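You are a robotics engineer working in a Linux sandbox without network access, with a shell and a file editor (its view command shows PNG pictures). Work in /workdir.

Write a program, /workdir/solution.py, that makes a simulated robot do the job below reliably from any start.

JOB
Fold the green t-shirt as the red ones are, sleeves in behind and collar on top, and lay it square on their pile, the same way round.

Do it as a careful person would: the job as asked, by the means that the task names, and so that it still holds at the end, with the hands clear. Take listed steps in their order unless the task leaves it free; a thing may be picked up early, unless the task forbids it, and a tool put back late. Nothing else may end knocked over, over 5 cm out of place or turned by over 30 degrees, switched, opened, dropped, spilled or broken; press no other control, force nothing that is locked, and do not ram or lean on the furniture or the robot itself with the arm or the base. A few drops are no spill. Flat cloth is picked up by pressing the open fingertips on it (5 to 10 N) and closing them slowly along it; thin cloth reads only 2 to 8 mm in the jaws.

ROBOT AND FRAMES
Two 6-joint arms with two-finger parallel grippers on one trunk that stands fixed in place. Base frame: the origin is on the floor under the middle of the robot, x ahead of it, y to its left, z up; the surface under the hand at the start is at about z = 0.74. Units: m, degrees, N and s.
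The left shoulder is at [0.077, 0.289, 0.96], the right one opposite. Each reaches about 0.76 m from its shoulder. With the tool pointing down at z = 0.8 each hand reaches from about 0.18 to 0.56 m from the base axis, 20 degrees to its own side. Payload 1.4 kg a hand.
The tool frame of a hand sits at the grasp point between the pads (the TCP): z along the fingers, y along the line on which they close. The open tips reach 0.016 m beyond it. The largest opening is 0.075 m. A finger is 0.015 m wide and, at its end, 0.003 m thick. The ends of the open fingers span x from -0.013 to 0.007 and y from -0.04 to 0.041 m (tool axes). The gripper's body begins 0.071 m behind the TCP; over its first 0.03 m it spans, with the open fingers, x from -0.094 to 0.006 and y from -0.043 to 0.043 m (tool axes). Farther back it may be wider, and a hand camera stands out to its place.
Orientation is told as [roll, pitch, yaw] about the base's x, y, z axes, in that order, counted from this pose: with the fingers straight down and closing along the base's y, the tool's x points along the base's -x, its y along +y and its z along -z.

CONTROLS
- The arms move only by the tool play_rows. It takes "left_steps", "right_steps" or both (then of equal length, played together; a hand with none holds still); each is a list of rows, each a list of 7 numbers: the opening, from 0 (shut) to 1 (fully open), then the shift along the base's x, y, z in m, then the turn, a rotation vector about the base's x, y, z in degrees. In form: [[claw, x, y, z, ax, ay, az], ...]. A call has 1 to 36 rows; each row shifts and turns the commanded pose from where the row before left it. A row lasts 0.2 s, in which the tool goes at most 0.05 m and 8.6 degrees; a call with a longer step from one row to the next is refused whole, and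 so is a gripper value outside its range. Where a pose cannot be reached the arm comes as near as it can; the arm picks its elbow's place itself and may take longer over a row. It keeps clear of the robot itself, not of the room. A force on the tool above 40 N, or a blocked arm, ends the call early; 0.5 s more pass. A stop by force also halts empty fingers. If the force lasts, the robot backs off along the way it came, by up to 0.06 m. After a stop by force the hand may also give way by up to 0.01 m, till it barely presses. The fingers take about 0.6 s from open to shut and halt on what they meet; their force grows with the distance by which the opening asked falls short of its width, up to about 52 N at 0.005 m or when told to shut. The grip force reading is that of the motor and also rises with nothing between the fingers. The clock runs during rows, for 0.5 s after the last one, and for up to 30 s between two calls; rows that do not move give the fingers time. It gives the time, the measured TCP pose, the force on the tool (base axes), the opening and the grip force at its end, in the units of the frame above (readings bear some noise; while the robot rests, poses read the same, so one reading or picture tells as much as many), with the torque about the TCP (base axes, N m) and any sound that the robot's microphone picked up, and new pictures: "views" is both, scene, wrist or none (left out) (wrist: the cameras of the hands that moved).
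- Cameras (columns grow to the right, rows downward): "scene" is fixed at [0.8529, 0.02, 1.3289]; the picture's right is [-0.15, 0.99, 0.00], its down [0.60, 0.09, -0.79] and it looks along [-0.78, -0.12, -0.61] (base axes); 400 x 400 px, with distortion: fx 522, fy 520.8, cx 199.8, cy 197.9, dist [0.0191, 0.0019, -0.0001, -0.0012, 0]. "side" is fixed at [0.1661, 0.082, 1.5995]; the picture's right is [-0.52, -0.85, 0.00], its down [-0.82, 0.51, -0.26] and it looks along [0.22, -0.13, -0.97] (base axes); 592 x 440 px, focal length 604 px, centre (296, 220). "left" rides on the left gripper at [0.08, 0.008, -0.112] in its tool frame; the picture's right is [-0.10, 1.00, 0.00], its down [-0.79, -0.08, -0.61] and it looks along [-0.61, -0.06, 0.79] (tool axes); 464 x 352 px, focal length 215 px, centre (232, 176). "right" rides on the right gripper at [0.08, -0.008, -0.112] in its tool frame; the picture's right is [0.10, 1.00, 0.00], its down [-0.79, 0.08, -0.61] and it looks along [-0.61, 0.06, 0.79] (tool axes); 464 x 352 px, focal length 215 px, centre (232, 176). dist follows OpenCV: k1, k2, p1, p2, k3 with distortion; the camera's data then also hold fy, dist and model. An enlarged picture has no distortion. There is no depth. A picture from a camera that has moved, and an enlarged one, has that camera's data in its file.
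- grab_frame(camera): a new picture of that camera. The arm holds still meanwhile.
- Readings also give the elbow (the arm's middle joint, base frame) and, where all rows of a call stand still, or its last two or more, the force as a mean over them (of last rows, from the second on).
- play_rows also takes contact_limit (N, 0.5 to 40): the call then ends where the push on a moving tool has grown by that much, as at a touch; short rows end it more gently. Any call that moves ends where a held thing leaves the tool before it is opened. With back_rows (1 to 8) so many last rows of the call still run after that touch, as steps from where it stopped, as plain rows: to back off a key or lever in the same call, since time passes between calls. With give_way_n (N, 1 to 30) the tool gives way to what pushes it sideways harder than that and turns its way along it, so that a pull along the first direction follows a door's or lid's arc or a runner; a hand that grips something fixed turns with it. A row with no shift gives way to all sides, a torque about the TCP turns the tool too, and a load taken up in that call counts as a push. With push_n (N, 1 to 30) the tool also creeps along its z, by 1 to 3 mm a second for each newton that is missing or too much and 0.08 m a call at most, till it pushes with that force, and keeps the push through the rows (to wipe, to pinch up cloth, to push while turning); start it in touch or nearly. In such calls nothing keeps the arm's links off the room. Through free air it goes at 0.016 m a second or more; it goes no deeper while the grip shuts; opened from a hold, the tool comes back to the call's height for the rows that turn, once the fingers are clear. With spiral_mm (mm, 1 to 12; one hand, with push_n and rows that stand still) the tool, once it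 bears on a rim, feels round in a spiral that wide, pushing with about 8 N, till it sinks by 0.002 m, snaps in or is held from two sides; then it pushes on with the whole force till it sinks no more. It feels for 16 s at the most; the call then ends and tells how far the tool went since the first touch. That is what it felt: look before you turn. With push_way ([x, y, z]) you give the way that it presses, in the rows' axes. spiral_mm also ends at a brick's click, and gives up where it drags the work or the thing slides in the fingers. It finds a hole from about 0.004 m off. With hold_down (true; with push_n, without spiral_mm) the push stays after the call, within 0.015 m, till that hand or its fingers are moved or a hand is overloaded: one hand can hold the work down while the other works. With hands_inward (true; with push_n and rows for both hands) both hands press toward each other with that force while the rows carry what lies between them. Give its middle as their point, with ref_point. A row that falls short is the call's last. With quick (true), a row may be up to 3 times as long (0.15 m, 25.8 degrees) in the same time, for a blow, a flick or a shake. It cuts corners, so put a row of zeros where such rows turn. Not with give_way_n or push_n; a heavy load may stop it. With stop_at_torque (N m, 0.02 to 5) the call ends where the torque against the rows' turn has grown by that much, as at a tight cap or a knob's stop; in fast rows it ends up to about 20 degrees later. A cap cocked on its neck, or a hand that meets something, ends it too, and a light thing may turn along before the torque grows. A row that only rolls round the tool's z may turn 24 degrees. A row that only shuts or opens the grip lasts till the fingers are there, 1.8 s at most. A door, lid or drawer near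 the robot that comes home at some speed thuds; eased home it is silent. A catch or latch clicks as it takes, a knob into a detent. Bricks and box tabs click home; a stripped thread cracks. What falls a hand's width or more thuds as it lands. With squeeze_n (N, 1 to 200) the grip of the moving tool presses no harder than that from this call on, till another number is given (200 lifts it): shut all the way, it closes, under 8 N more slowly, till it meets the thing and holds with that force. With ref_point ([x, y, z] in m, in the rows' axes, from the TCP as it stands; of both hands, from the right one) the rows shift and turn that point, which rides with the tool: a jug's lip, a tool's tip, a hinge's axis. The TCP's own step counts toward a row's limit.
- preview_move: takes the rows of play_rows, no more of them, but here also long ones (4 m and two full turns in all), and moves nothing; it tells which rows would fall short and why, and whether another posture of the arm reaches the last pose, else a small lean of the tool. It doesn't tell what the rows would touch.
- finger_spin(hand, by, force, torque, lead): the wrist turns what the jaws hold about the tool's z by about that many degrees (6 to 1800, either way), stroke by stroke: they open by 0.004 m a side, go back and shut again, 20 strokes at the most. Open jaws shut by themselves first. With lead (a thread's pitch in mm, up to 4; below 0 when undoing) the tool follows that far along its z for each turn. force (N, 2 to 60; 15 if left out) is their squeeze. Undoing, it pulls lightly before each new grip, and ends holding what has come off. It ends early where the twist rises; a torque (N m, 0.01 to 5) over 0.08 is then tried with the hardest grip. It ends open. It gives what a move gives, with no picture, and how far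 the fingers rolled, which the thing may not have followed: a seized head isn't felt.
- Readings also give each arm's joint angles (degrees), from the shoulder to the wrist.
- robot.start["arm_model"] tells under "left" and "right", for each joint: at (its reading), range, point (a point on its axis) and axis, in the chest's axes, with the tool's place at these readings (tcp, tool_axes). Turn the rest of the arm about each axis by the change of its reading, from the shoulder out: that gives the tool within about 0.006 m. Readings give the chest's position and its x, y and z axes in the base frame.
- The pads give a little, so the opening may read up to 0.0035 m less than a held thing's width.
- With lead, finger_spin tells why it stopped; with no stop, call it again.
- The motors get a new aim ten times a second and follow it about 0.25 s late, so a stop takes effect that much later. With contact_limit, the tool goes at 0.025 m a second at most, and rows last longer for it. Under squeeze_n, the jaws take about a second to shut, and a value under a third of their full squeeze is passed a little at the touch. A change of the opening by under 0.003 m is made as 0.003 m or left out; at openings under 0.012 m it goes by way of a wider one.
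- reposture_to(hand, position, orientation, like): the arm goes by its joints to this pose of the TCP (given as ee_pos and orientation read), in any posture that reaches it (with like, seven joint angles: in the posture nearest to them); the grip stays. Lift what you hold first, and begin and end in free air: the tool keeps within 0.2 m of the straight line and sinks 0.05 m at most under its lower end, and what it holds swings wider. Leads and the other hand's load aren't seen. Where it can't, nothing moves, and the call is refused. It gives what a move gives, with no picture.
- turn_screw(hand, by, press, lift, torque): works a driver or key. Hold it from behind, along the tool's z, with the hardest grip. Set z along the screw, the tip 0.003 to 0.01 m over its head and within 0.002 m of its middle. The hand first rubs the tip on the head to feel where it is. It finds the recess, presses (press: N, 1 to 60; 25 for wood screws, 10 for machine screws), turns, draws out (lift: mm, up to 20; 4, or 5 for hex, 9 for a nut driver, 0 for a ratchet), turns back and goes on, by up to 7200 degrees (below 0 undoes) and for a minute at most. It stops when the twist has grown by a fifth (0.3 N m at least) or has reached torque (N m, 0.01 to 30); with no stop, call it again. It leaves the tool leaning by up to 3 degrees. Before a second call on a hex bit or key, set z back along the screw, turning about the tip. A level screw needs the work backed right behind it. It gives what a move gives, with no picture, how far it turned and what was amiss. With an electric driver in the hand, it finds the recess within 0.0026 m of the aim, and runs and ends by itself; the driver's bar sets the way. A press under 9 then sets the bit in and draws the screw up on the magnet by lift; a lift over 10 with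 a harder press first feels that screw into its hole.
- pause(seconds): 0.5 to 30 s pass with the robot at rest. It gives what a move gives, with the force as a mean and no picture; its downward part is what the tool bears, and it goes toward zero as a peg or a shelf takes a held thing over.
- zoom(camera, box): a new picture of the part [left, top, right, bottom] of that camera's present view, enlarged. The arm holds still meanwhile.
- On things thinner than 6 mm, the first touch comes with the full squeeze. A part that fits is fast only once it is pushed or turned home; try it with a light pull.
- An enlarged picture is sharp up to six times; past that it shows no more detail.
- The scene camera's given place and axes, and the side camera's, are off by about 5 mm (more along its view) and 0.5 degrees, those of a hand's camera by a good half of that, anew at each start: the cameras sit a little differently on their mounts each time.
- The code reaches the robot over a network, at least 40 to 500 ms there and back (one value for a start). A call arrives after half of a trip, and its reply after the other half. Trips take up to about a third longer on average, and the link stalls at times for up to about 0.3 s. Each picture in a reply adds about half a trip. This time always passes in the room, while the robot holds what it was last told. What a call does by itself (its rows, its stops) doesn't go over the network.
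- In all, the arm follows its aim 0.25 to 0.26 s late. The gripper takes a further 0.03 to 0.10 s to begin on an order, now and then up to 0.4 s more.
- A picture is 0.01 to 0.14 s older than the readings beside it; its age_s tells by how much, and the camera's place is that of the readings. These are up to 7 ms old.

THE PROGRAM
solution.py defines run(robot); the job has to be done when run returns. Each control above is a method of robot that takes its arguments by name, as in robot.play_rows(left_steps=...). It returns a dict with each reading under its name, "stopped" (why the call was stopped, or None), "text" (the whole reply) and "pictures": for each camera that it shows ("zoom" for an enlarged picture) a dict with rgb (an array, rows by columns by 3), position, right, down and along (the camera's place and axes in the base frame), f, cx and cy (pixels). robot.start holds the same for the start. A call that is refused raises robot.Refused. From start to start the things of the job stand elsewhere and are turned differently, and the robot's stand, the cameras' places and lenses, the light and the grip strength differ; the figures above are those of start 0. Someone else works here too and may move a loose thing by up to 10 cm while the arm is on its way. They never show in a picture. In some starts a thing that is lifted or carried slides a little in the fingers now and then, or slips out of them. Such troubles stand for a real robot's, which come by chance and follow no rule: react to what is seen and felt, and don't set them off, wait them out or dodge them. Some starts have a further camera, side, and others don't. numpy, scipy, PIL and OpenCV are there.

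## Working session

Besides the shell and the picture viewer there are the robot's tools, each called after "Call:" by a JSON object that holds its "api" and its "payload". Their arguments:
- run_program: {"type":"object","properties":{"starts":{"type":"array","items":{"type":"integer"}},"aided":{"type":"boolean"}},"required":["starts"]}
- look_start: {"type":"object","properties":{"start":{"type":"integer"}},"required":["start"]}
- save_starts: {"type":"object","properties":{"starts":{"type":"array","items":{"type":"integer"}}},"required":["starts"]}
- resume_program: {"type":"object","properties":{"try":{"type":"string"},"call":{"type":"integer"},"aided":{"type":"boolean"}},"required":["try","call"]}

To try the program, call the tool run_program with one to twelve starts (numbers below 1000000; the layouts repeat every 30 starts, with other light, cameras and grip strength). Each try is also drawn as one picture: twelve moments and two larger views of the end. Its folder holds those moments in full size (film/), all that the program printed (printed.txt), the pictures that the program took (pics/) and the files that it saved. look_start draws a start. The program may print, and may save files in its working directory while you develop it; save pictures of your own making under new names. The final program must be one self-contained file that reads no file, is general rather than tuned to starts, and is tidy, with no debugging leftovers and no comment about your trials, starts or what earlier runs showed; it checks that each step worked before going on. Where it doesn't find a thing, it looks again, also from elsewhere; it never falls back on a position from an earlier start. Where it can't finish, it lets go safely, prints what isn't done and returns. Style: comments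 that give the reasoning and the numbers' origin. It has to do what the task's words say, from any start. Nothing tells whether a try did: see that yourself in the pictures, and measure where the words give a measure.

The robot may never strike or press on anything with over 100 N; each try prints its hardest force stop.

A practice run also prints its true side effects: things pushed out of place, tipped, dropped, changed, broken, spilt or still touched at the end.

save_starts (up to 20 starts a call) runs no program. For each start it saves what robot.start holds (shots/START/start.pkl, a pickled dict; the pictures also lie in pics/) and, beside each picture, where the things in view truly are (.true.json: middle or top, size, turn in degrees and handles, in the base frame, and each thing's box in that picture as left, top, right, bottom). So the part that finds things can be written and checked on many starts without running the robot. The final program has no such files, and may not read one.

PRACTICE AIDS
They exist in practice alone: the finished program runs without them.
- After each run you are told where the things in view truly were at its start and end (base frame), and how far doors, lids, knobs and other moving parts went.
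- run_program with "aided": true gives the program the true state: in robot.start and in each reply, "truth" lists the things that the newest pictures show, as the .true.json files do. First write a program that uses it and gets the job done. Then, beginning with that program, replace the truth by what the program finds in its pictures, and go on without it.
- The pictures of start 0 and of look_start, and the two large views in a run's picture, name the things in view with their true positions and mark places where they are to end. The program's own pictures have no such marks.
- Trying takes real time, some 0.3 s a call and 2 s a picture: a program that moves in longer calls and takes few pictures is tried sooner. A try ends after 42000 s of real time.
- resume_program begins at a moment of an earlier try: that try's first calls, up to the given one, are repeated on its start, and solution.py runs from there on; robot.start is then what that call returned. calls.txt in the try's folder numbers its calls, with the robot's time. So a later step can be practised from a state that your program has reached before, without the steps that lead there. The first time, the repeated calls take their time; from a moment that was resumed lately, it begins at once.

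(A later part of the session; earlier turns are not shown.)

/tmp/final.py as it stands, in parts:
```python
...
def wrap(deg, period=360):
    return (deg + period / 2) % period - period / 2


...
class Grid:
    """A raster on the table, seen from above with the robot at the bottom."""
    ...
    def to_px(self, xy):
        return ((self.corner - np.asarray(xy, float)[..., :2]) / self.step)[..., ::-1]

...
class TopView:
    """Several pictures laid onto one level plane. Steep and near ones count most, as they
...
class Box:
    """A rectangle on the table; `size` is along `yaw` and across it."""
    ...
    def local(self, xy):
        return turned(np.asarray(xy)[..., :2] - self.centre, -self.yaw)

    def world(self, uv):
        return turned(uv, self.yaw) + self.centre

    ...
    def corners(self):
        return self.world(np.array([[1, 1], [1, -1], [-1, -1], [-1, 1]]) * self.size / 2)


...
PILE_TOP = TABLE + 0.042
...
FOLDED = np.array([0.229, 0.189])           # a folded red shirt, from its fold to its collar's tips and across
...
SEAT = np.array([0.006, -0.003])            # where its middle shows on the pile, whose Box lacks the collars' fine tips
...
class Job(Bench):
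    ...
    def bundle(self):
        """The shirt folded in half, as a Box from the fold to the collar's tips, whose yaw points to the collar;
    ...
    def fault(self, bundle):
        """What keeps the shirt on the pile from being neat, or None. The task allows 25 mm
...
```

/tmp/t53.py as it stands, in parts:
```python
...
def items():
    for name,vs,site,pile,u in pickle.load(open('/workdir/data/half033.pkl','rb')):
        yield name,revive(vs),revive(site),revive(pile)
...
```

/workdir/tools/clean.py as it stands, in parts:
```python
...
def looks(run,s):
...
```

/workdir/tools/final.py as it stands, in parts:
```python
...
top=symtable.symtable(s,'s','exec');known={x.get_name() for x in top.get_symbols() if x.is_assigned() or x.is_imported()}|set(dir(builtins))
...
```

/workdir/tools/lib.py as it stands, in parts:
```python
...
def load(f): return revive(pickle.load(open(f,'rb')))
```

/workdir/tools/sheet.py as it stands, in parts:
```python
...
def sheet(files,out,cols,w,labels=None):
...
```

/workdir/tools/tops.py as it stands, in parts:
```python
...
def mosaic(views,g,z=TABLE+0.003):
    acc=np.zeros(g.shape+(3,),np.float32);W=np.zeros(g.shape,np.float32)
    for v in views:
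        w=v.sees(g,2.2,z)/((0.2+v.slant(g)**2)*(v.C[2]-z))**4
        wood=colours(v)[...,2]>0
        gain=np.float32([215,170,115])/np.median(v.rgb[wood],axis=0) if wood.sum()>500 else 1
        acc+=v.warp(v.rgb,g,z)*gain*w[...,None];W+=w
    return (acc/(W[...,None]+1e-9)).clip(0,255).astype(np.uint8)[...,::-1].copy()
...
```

View /workdir/v/b1.png

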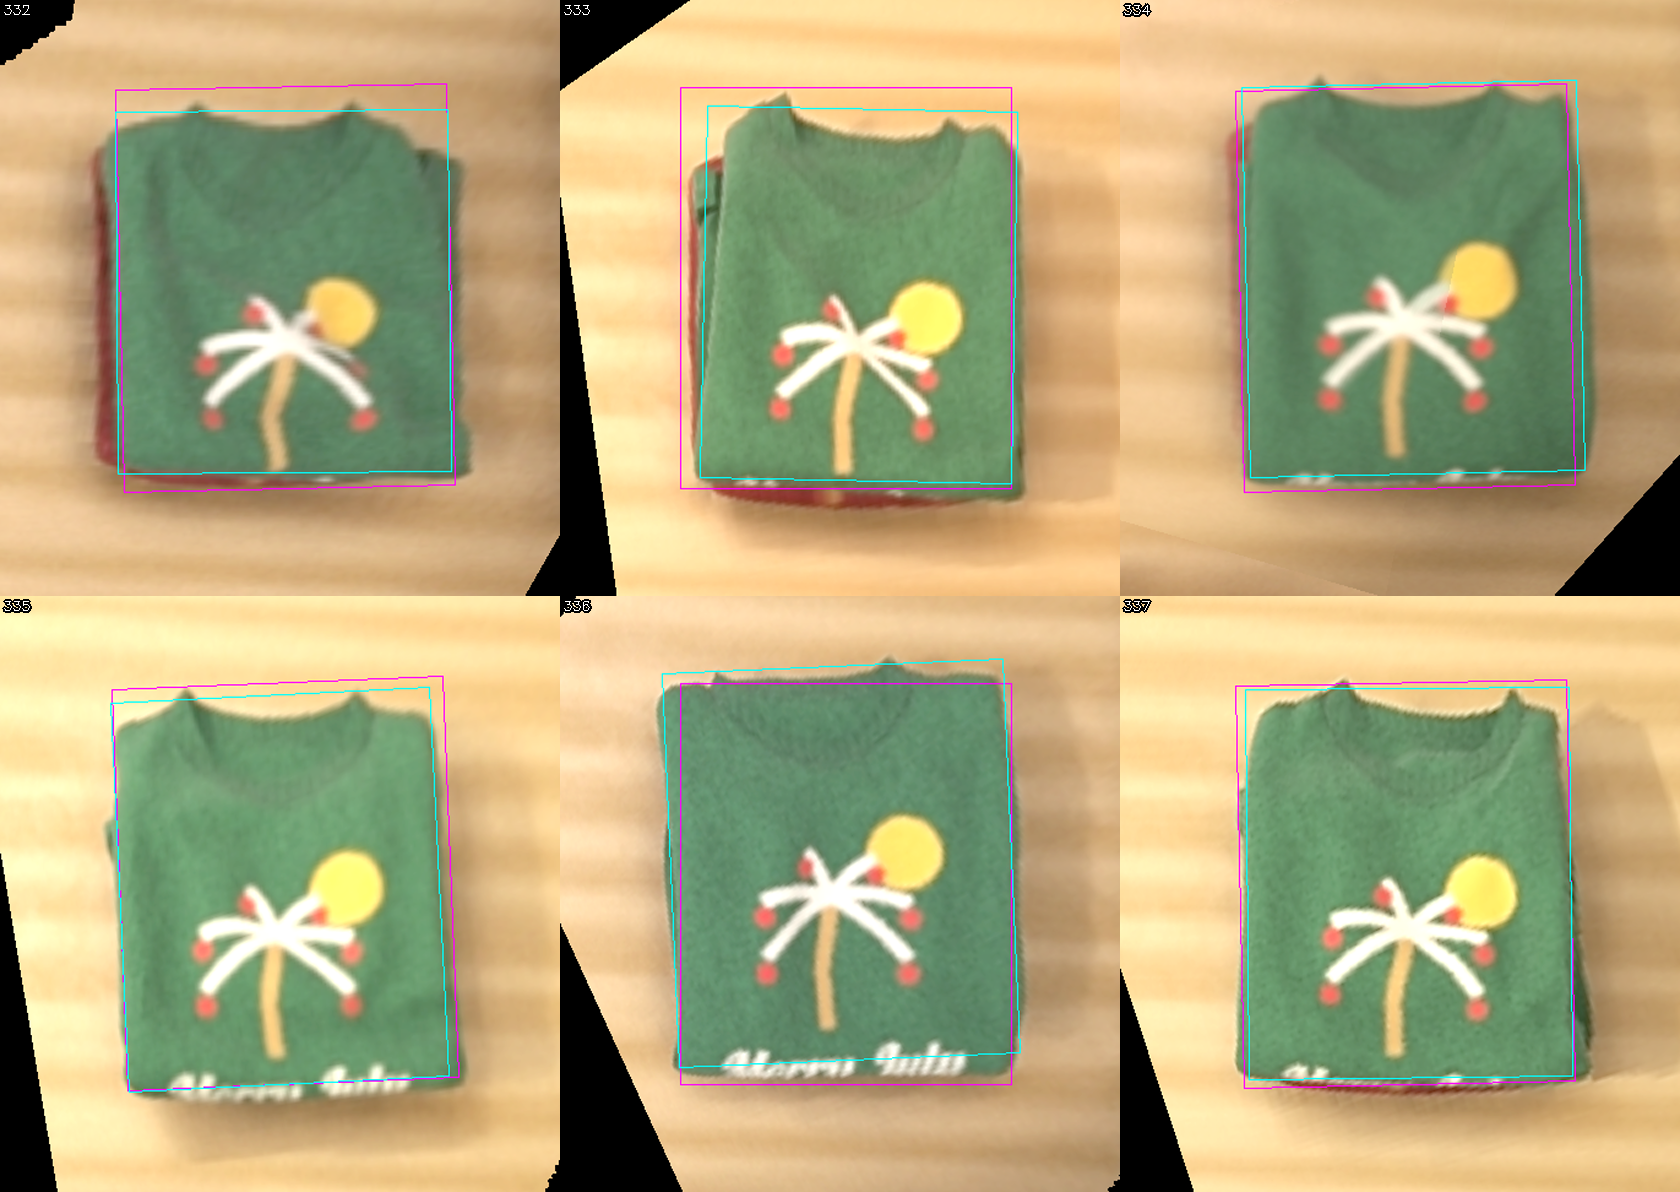

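View /workdir/v/b2.png

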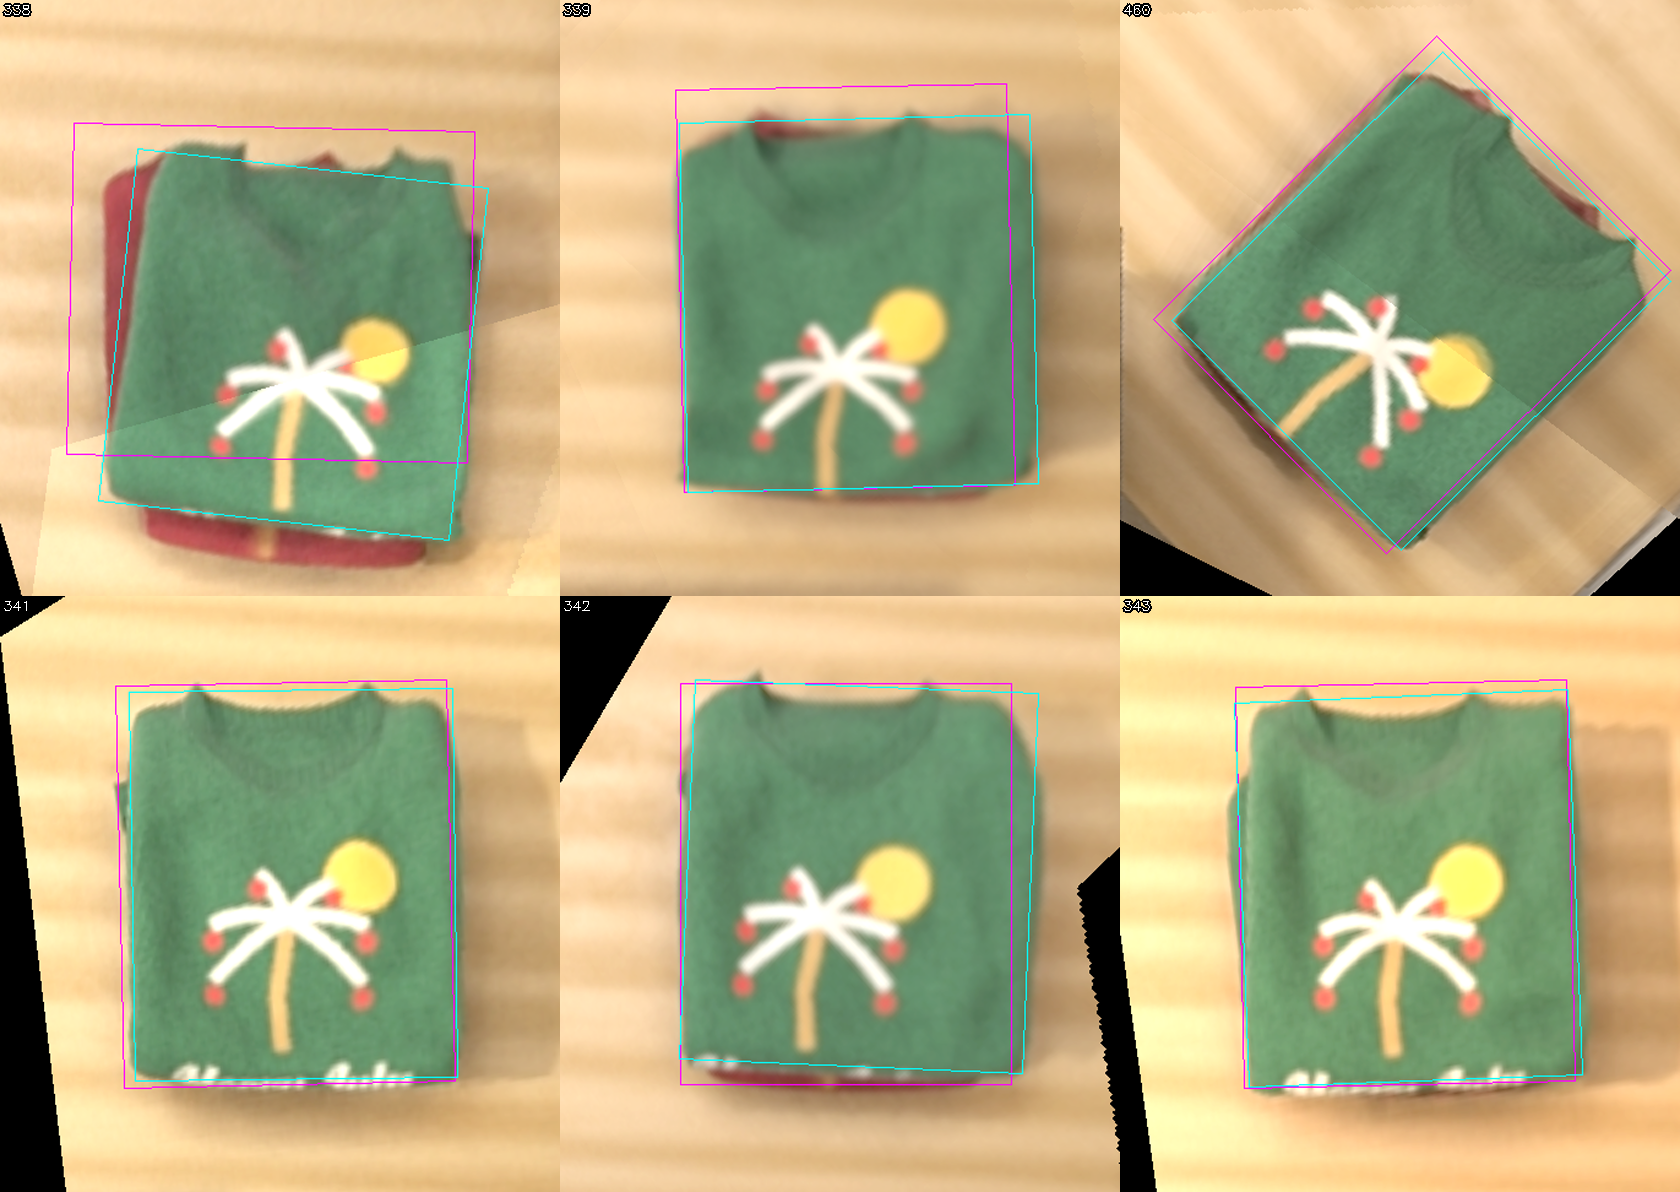

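```bash
cd /workdir
cat tools/cseq2.py | head -30; grep -l red shots/338/pics/*.true.json shots/308/pics/*.true.json shots/8/pics/*.true.json 2>/dev/null; grep -a "^   R" runs/0*_start8/log.txt runs/0*_start68/log.txt runs/0*_start128/log.txt 2>/dev/null | head -6; timeout 500 python3 tools/cseq2.py 053 338 8 230 2>&1 | tail -3
```

```text
# usage: cseq2.py RUN start cols width [first last]: calibrated top views of each look in a clean run
exec(open('/workdir/tools/clean.py').read())
lo,hi=(int(x) for x in sys.argv[5:7]) if len(sys.argv)>6 else (0,9999)
C=eval(os.environ.get('C','(0.45,-0.25)'));H=eval(os.environ.get('HALF','(0.33,0.58)'));ims=[];names=[]
for n,vs in looks(sys.argv[1],sys.argv[2]):
    if not lo<=n<=hi or max(v.C[2] for v in vs)<1.0 and not os.environ.get('ALL'): continue
    G=Grid(C,H,0.002);im=mosaic(vs,G,float(os.environ.get('Z',TABLE+0.003)))
    for x in np.arange(0,1,0.1):
        for y in np.arange(-1,1,0.1): cv2.circle(im,tuple(np.round(G.to_px([x,y])).astype(int).tolist()),2 if abs(y)<1e-6 and abs(x-.4)<1e-6 else 1,(60,60,60),-1)
    ims.append(im);names.append(str(n))
print(len(ims));sheet(ims,'/workdir/v/a.png',int(sys.argv[3]),int(sys.argv[4]),names)
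shots/8/pics/000_left.true.json
shots/8/pics/000_right.true.json
shots/8/pics/000_scene.true.json
shots/8/pics/000_side.true.json
runs/023_start68/log.txt:   R top [0.41, -0.681] -89.0
runs/023_start68/log.txt:   R low [0.42, -0.677] -91.0
runs/026_start128/log.txt:   R top [0.41, -0.681] -89.0
runs/026_start128/log.txt:   R low [0.42, -0.677] -91.0
49
```

View /workdir/runs/053_start338/film.png

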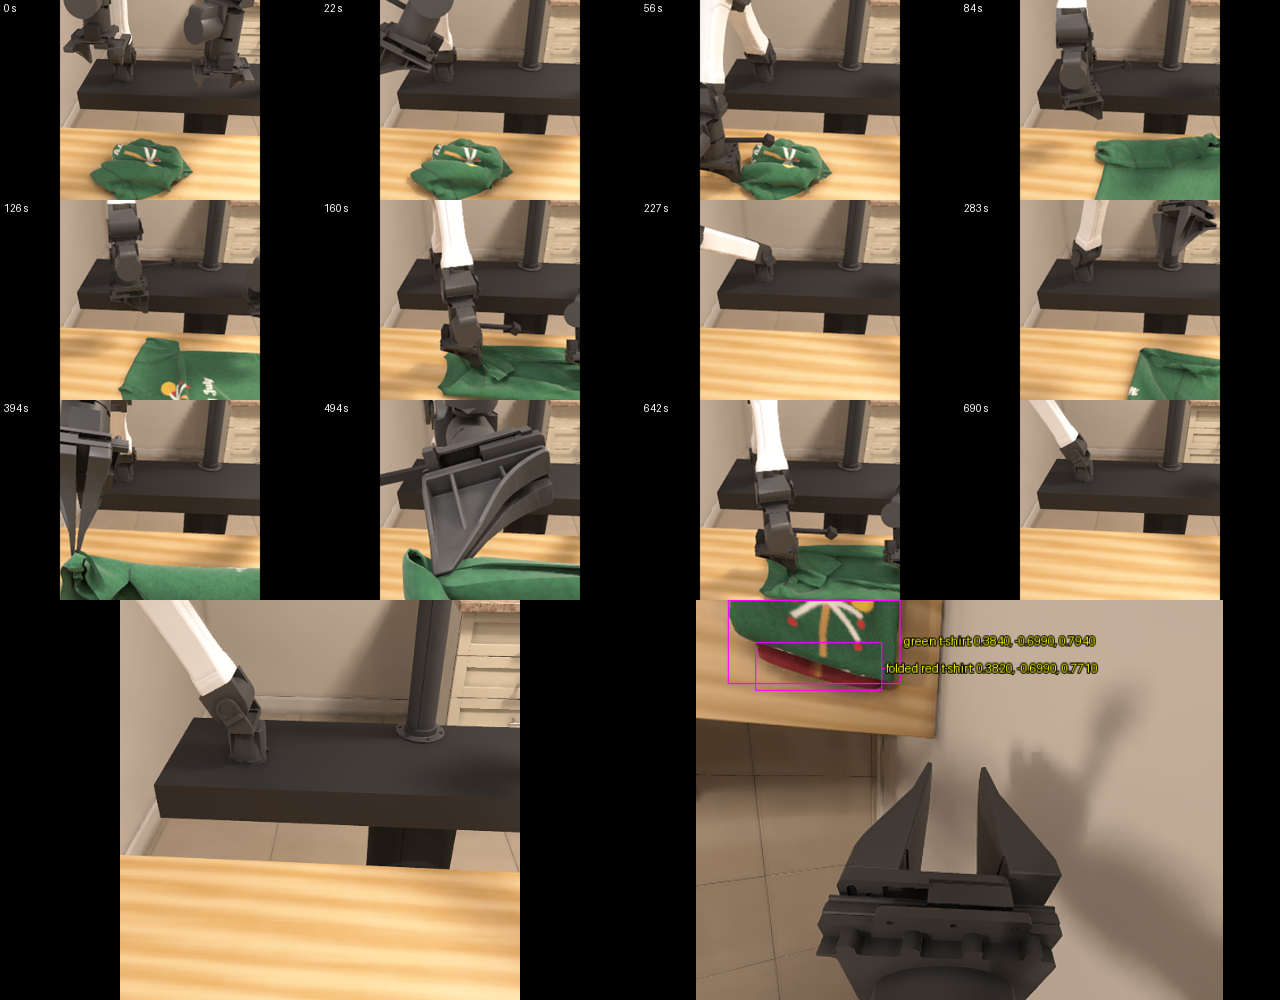

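View /workdir/v/a.png

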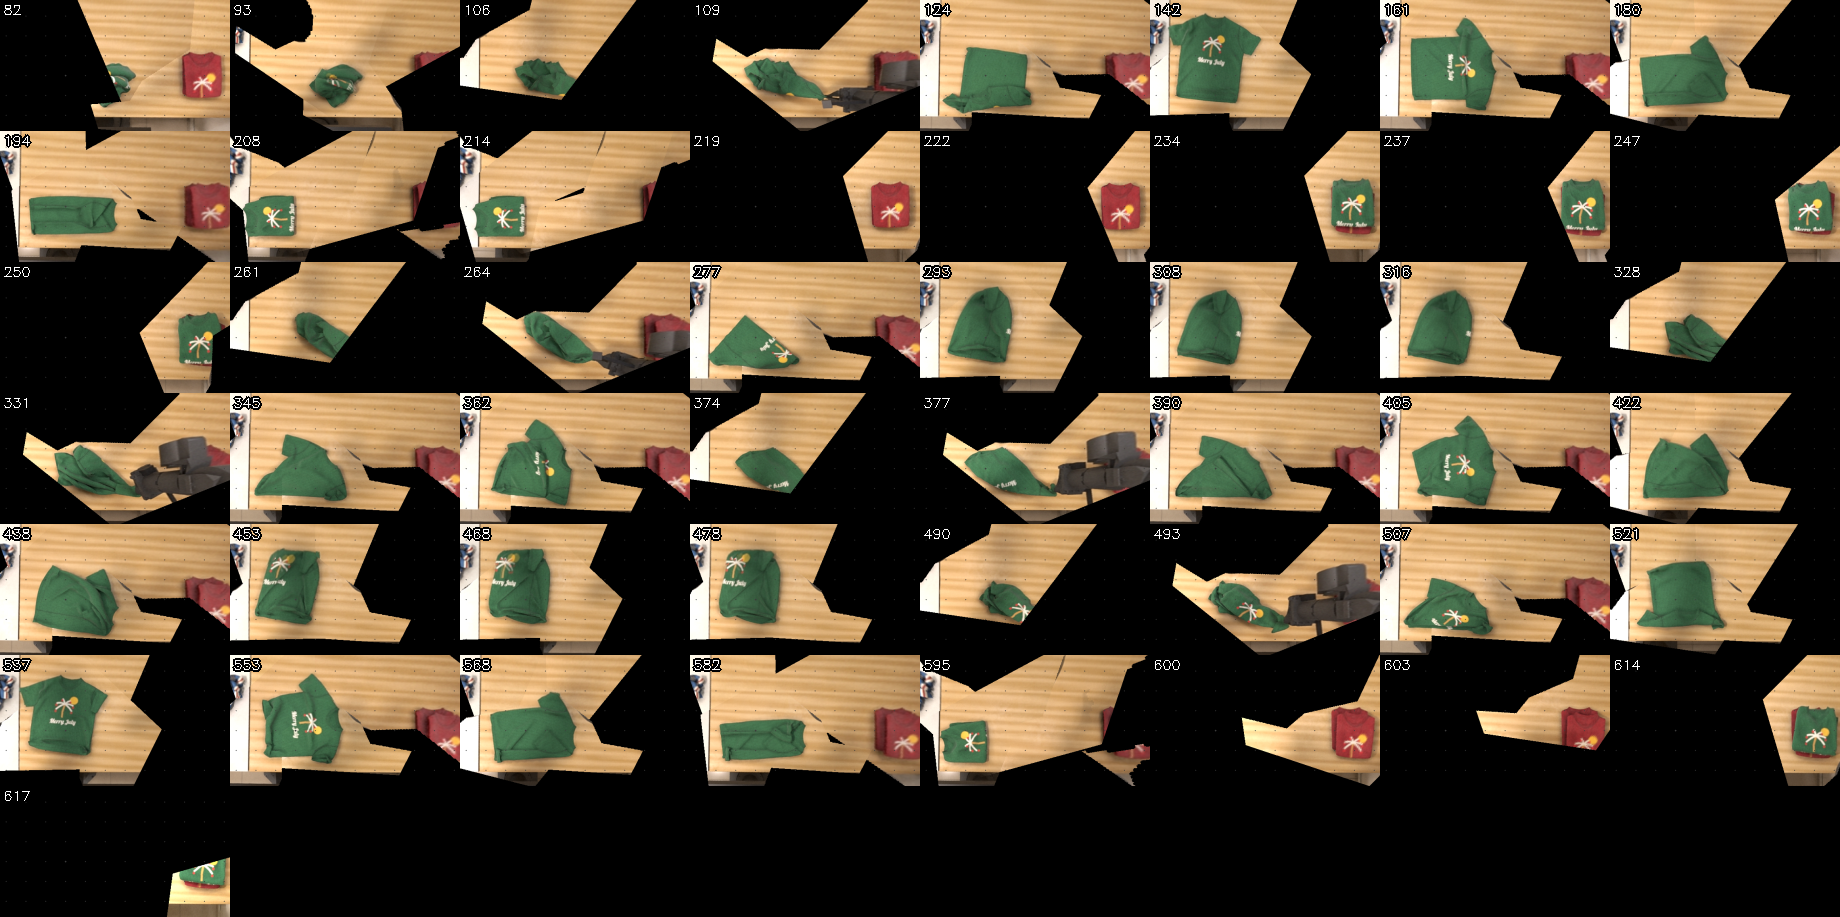

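```bash
cd /workdir; cat > /tmp/t200.py <<'E'
exec(open('/workdir/tools/clean.py').read())
L=dict(looks('053','338'));ims=[];names=[]
top_red=Box((.380,-.699),-5,FOLDED);low=Box((.418,-.677),-1,FOLDED);first=Box((.408,-.681),1,FOLDED)
for ns in ([222],[234],[247],[600],[614]):
    views=[v for n in ns for v in L[n] if v.camera=='right']
    J=Job.__new__(Job);J.history=['pile'];J.pile=Box(top_red.world(-SEAT),-5,FOLDED);J.site=lambda:J.pile
    J.top=top=TopView(views,Grid(top_red.centre,.3,.003),PILE_TOP+.013)
    g=Grid((.4,-.69),(0.18,0.17),0.0008);im=mosaic(views,g,PILE_TOP+(.011 if top.area>.02 else -.01));im=np.clip((im/255.)**0.75*270,0,255).astype(np.uint8)
    for b,c in ((top_red if ns[0]>300 else first,(255,0,255)),(low,(0,0,255))): cv2.polylines(im,[np.round(g.to_px(b.corners())).astype(np.int32)],True,c,1)
    if top.area>.02:
        b=J.bundle();cv2.polylines(im,[np.round(g.to_px(b.corners())).astype(np.int32)],True,(255,255,0),1)
        for nm,t in (('top',top_red if ns[0]>300 else first),('low',low)):
            r=t.local(top.rim);print(ns,nm,'off',t.local(b.centre),round(wrap(b.yaw-t.yaw),1),'size',b.size,'askew',np.abs(t.local(b.corners())-Box((0,0),0,FOLDED).corners()).max().round(3),'past',np.r_[r.max(0),-r.min(0)]-np.tile(FOLDED/2,2))
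        print(J.fault(b))
    ims.append(im);names.append(str(ns))
sheet(ims,'/workdir/v/b1.png',5,380,names)
E
python3 /tmp/t200.py | cut -c1-230; timeout 400 python3 tools/cseq2.py 053 332 8 200 | tail -1; cp v/a.png v/b2.png;  timeout 400 python3 tools/cseq2.py 053 339 8 200 | tail -1; cp v/a.png v/b3.png
```

```text
[234] top off [ 0.001 -0.002] -1.7 size [0.208 0.188] askew 0.014 past [-0.013  0.003 -0.003  0.004]
[234] low off [-0.009 -0.006] 0.3 size [0.208 0.188] askew 0.02 past [-0.023 -0.004  0.006  0.01 ]
isn't square on the pile
[247] top off [-0.011  0.012] 2.1 size [0.218 0.191] askew 0.02 past [-0.018  0.016  0.012 -0.006]
[247] low off [-0.022  0.008] 4.1 size [0.218 0.191] askew 0.034 past [-0.027  0.013  0.022  0.001]
isn't square on the pile
[614] top off [0.011 0.002] -1.2 size [0.214 0.191] askew 0.02 past [-0.001  0.009 -0.015  0.004]
[614] low off [-0.027 -0.022] -5.2 size [0.214 0.191] askew 0.043 past [-0.037 -0.009  0.029  0.023]
None
37
24
```

View /workdir/v/b1.png

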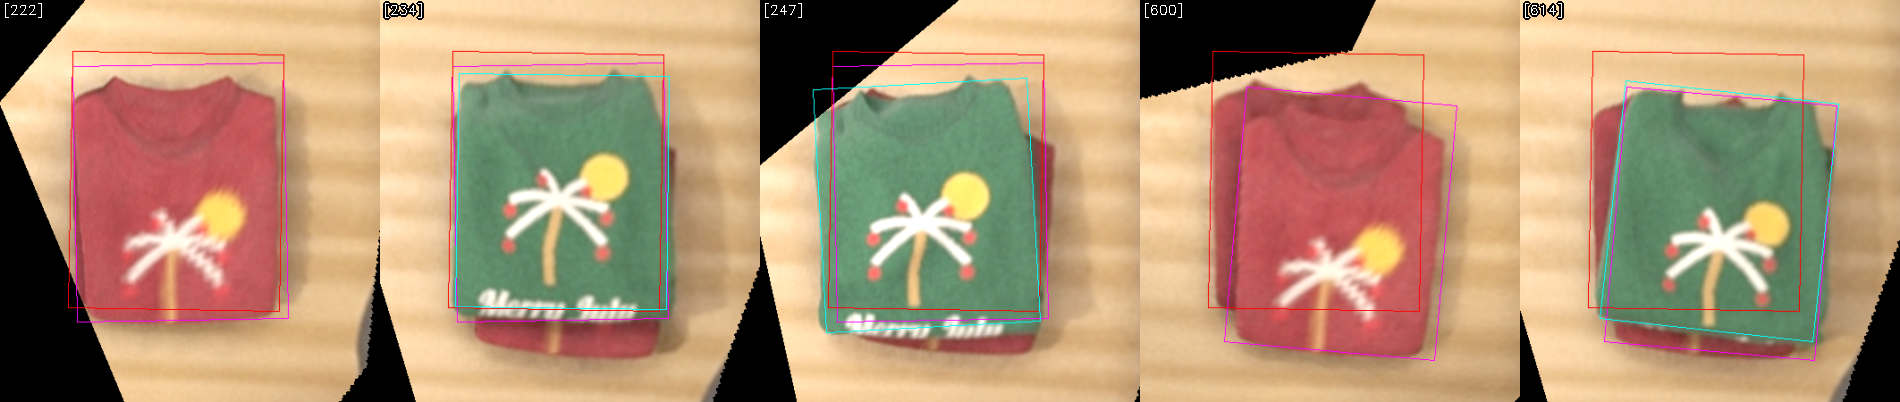

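View /workdir/v/b2.png

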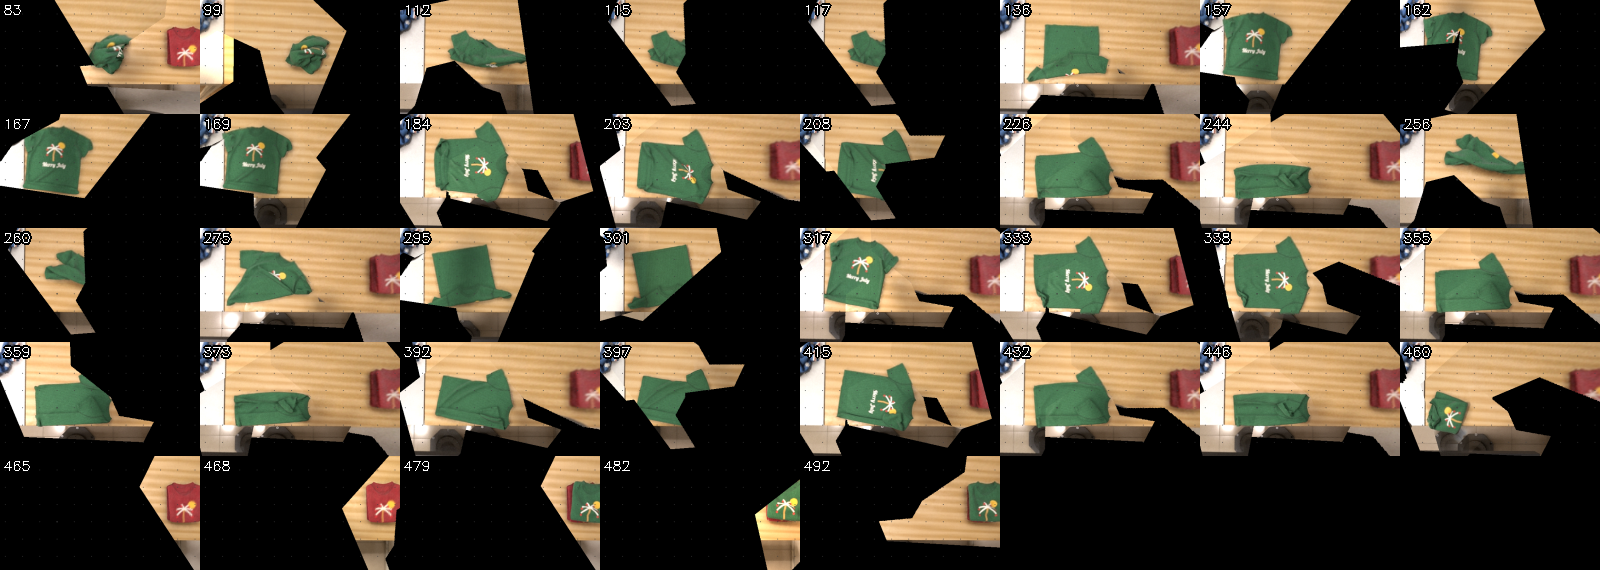

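View /workdir/v/b3.png

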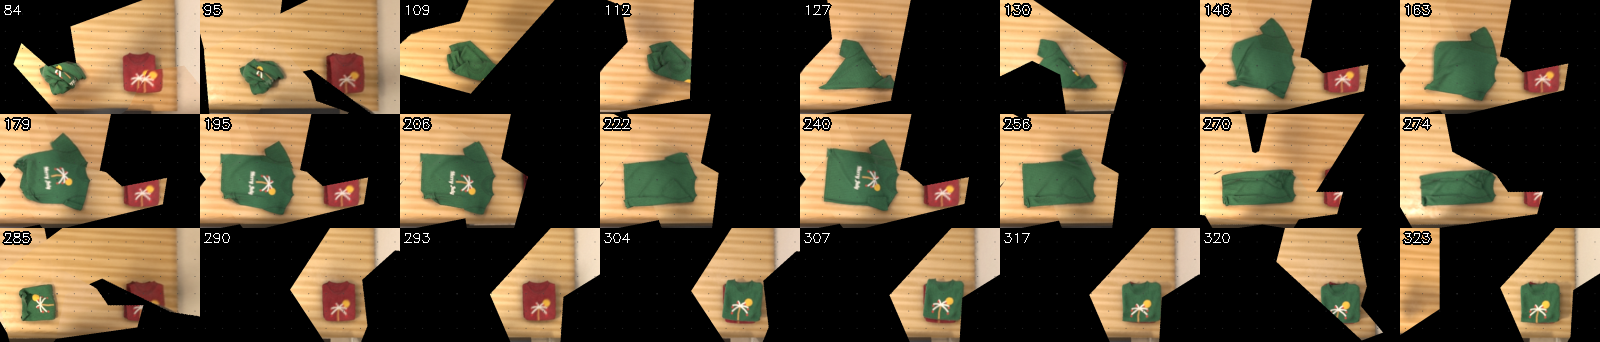

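```bash
cd /workdir
C="(0.3,-0.35)" HALF="(0.42,0.45)" timeout 500 python3 tools/cseq2.py 053 460 12 160 | tail -1; cp v/a.png v/b2.png
python3 - <<'P'
import glob,re,numpy as np
rows=[]
for d in sorted(glob.glob('/workdir/runs/02[1-9]_*')+glob.glob('/workdir/runs/03[02]_*')):
    try: L=open(d+'/log.txt',errors='ignore').read().splitlines()
    except: continue
    pos=None;st=0
    for l in L:
        m=re.match(r'\s+R top \[([-\d.]+), ([-\d.]+)\] ([-\d.]+)',l)
        if m: pos=np.array([float(x) for x in m.groups()])
        if '# tow' in l and st==0 and pos is not None: st=1;p0=pos.copy()
        if st==1 and '# after_pile' in l:
            st=0;rows.append((d[14:],(pos-p0).round(3)))
for n,v in rows:
    if np.hypot(*v[:2])>.006: print(n,v)
print(len(rows),'tows')
P
```

```text
90
023_start62 [-0.017 -0.013 -4.   ]
024_start117 [-0.01  -0.011  4.   ]
030_start203 [-0.005 -0.005  0.   ]
032_start256 [ 0.008 -0.006 -6.   ]
032_start346 [ 0.007 -0.016 -5.   ]
032_start376 [ 4.0e-03 -1.5e-02 -5.0e+00]
94 tows
```

View /workdir/v/b2.png

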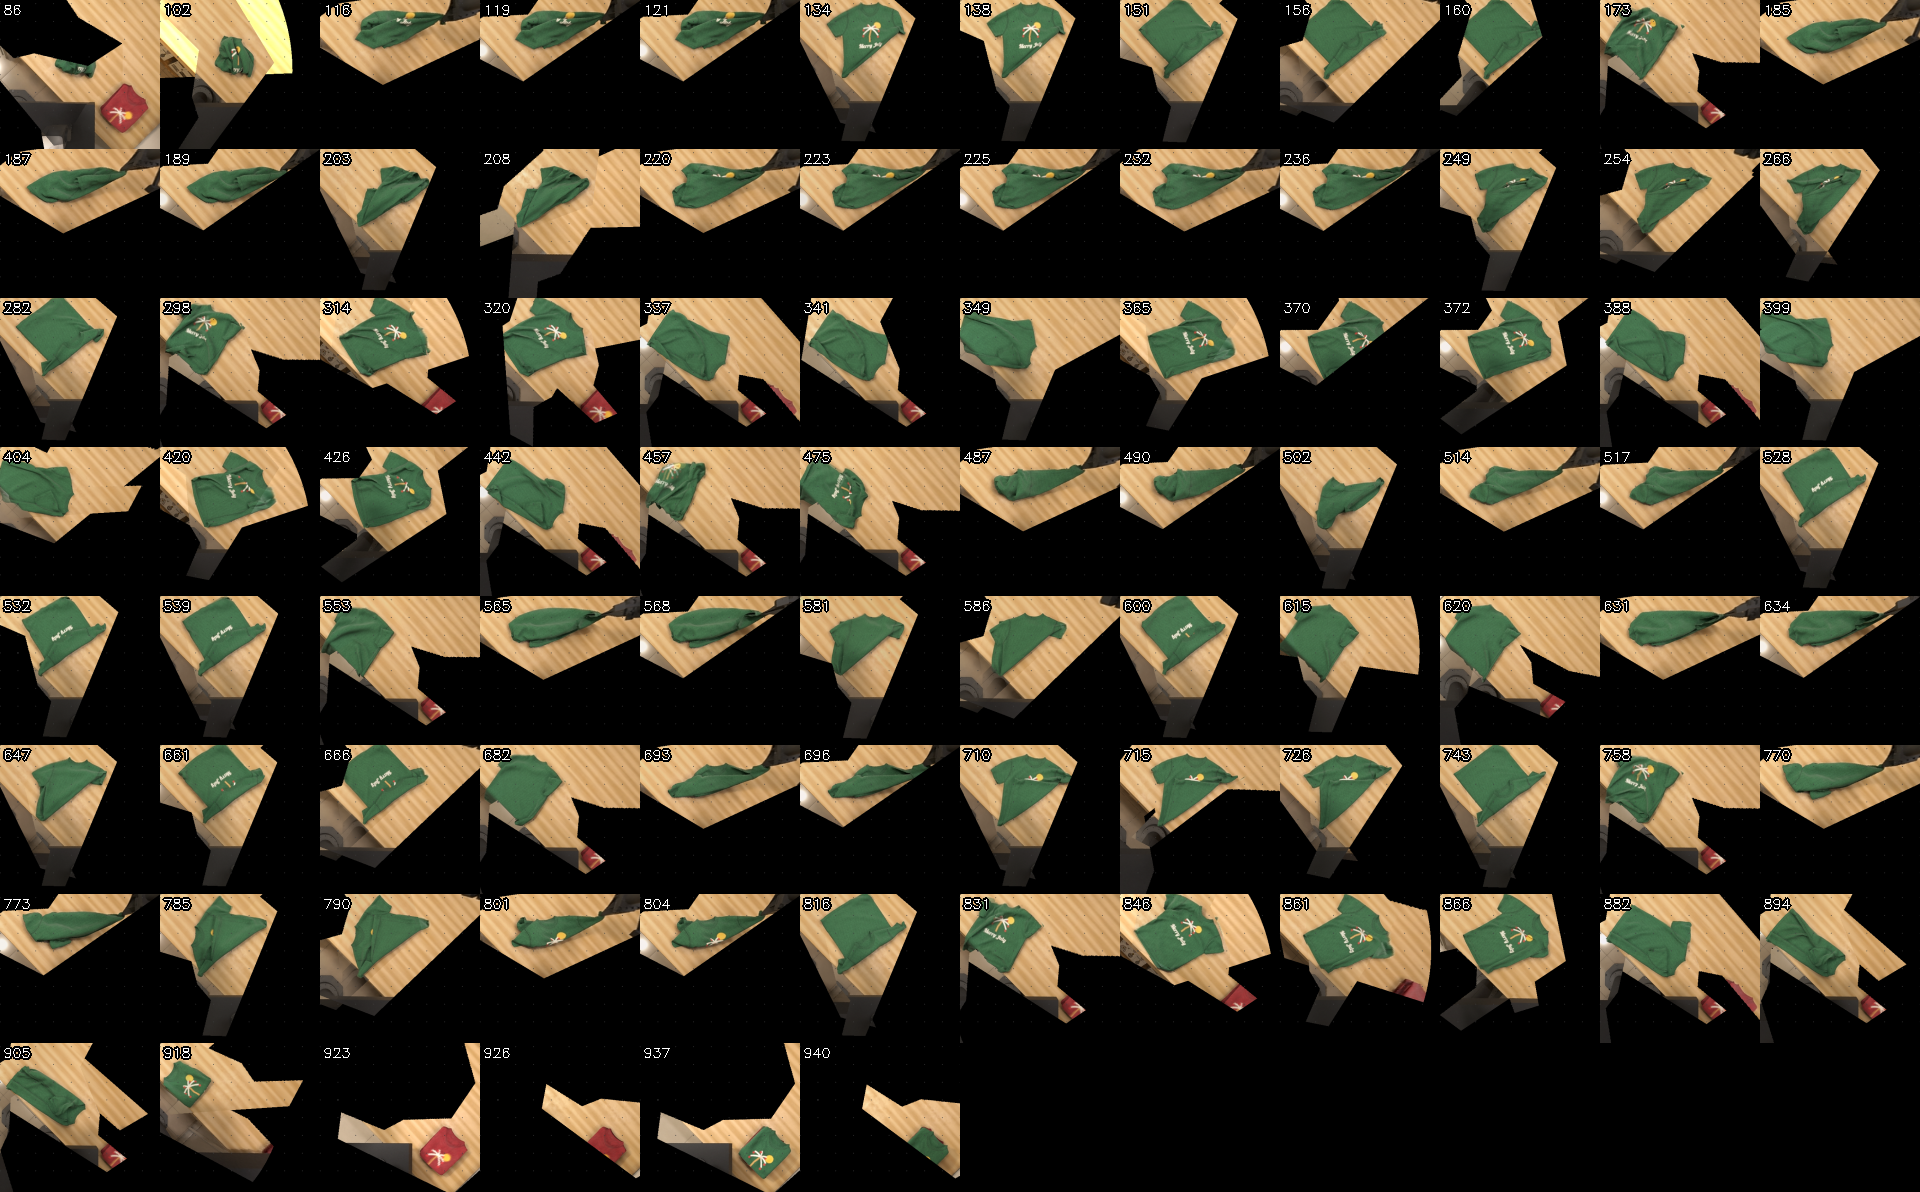

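```bash
cd /workdir
sed -n 165,215p runs/053_start338/calls.txt | cut -c1-170; ls runs/053_start338/pics | sed -n '400,480p' | grep png | tr '\n' ' '; python3 - <<'P'
import pickle;d=pickle.load(open('/workdir/data/l25.pkl','rb'));print({k:(v if k!='x' else v.shape) for k,v in d.items()})
P
```

```text
165 152.8 s grab_frame
166 152.9 s grab_frame
167 156.6 s play_rows
168 159.8 s play_rows
169 162.4 s play_rows
170 164.2 s play_rows
171 164.3 s grab_frame
172 164.4 s grab_frame
173 164.6 s grab_frame
174 164.7 s grab_frame
175 167.4 s play_rows
176 167.5 s grab_frame
177 167.6 s grab_frame
178 167.8 s grab_frame
179 167.9 s grab_frame
180 171.5 s play_rows
181 176.0 s play_rows
182 178.1 s play_rows
183 180.2 s play_rows
184 180.2 s grab_frame
185 180.3 s grab_frame
186 180.5 s grab_frame
187 180.6 s grab_frame
188 181.7 s play_rows
189 181.8 s grab_frame
190 181.9 s grab_frame
191 182.0 s grab_frame
192 182.1 s grab_frame
193 184.8 s play_rows
194 184.9 s grab_frame
195 185.0 s grab_frame
196 186.5 s play_rows
197 186.5 s grab_frame
198 186.7 s grab_frame
199 190.7 s play_rows
200 190.8 s grab_frame
201 190.9 s grab_frame
202 194.6 s play_rows
203 202.4 s play_rows
204 205.2 s play_rows
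205 207.4 s play_rows
206 209.6 s play_rows
207 209.7 s grab_frame
208 209.8 s grab_frame
209 211.2 s play_rows
210 211.3 s grab_frame
211 211.4 s grab_frame
212 213.2 s play_rows
213 213.3 s grab_frame
214 213.4 s grab_frame
215 217.0 s play_rows
375_left.png 377_left.png 378_left.png 380_left.png 381_left.png 390_left.png 391_left.png 392_right.png 393_right.png 395_left.png 396_left.png 397_right.png 398_right.png 405_left.png 406_left.png 407_right.png 408_right.png 410_left.png 411_left.png 412_right.png 413_right.png 422_left.png 423_left.png 424_right.png 425_right.png 427_left.png 428_left.png 429_right.png 430_right.png 438_left.png 439_left.png 440_right.png 441_right.png 444_left.png 445_left.png 446_right.png 447_right.png 453_left.png 454_left.png 455_right.png 456_right.png {'pile': {'centre': array([ 0.79332663, -0.16077179]), 'yaw': 45.00001907348633, 'size': array([0.21068893, 0.18471361])}, 'b': {'centre': array([0.48633539, 0.20443515]), 'yaw': np.float64(64.31497878470236), 'size': array([0.229     , 0.19218011])}, 'table': {'centre': array([0.69152198, 0.21289114]), 'yaw': np.float64(44.0), 'size': array([0.792, 1.104])}, 'walls': [(array([ 1.0749734 , -0.18418443]), array([-0.69465837,  0.7193398 ])), (array([0.97638054, 0.48797585]), array([-0.7193398 , -0.69465837]))], 'x': (46,)}
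```

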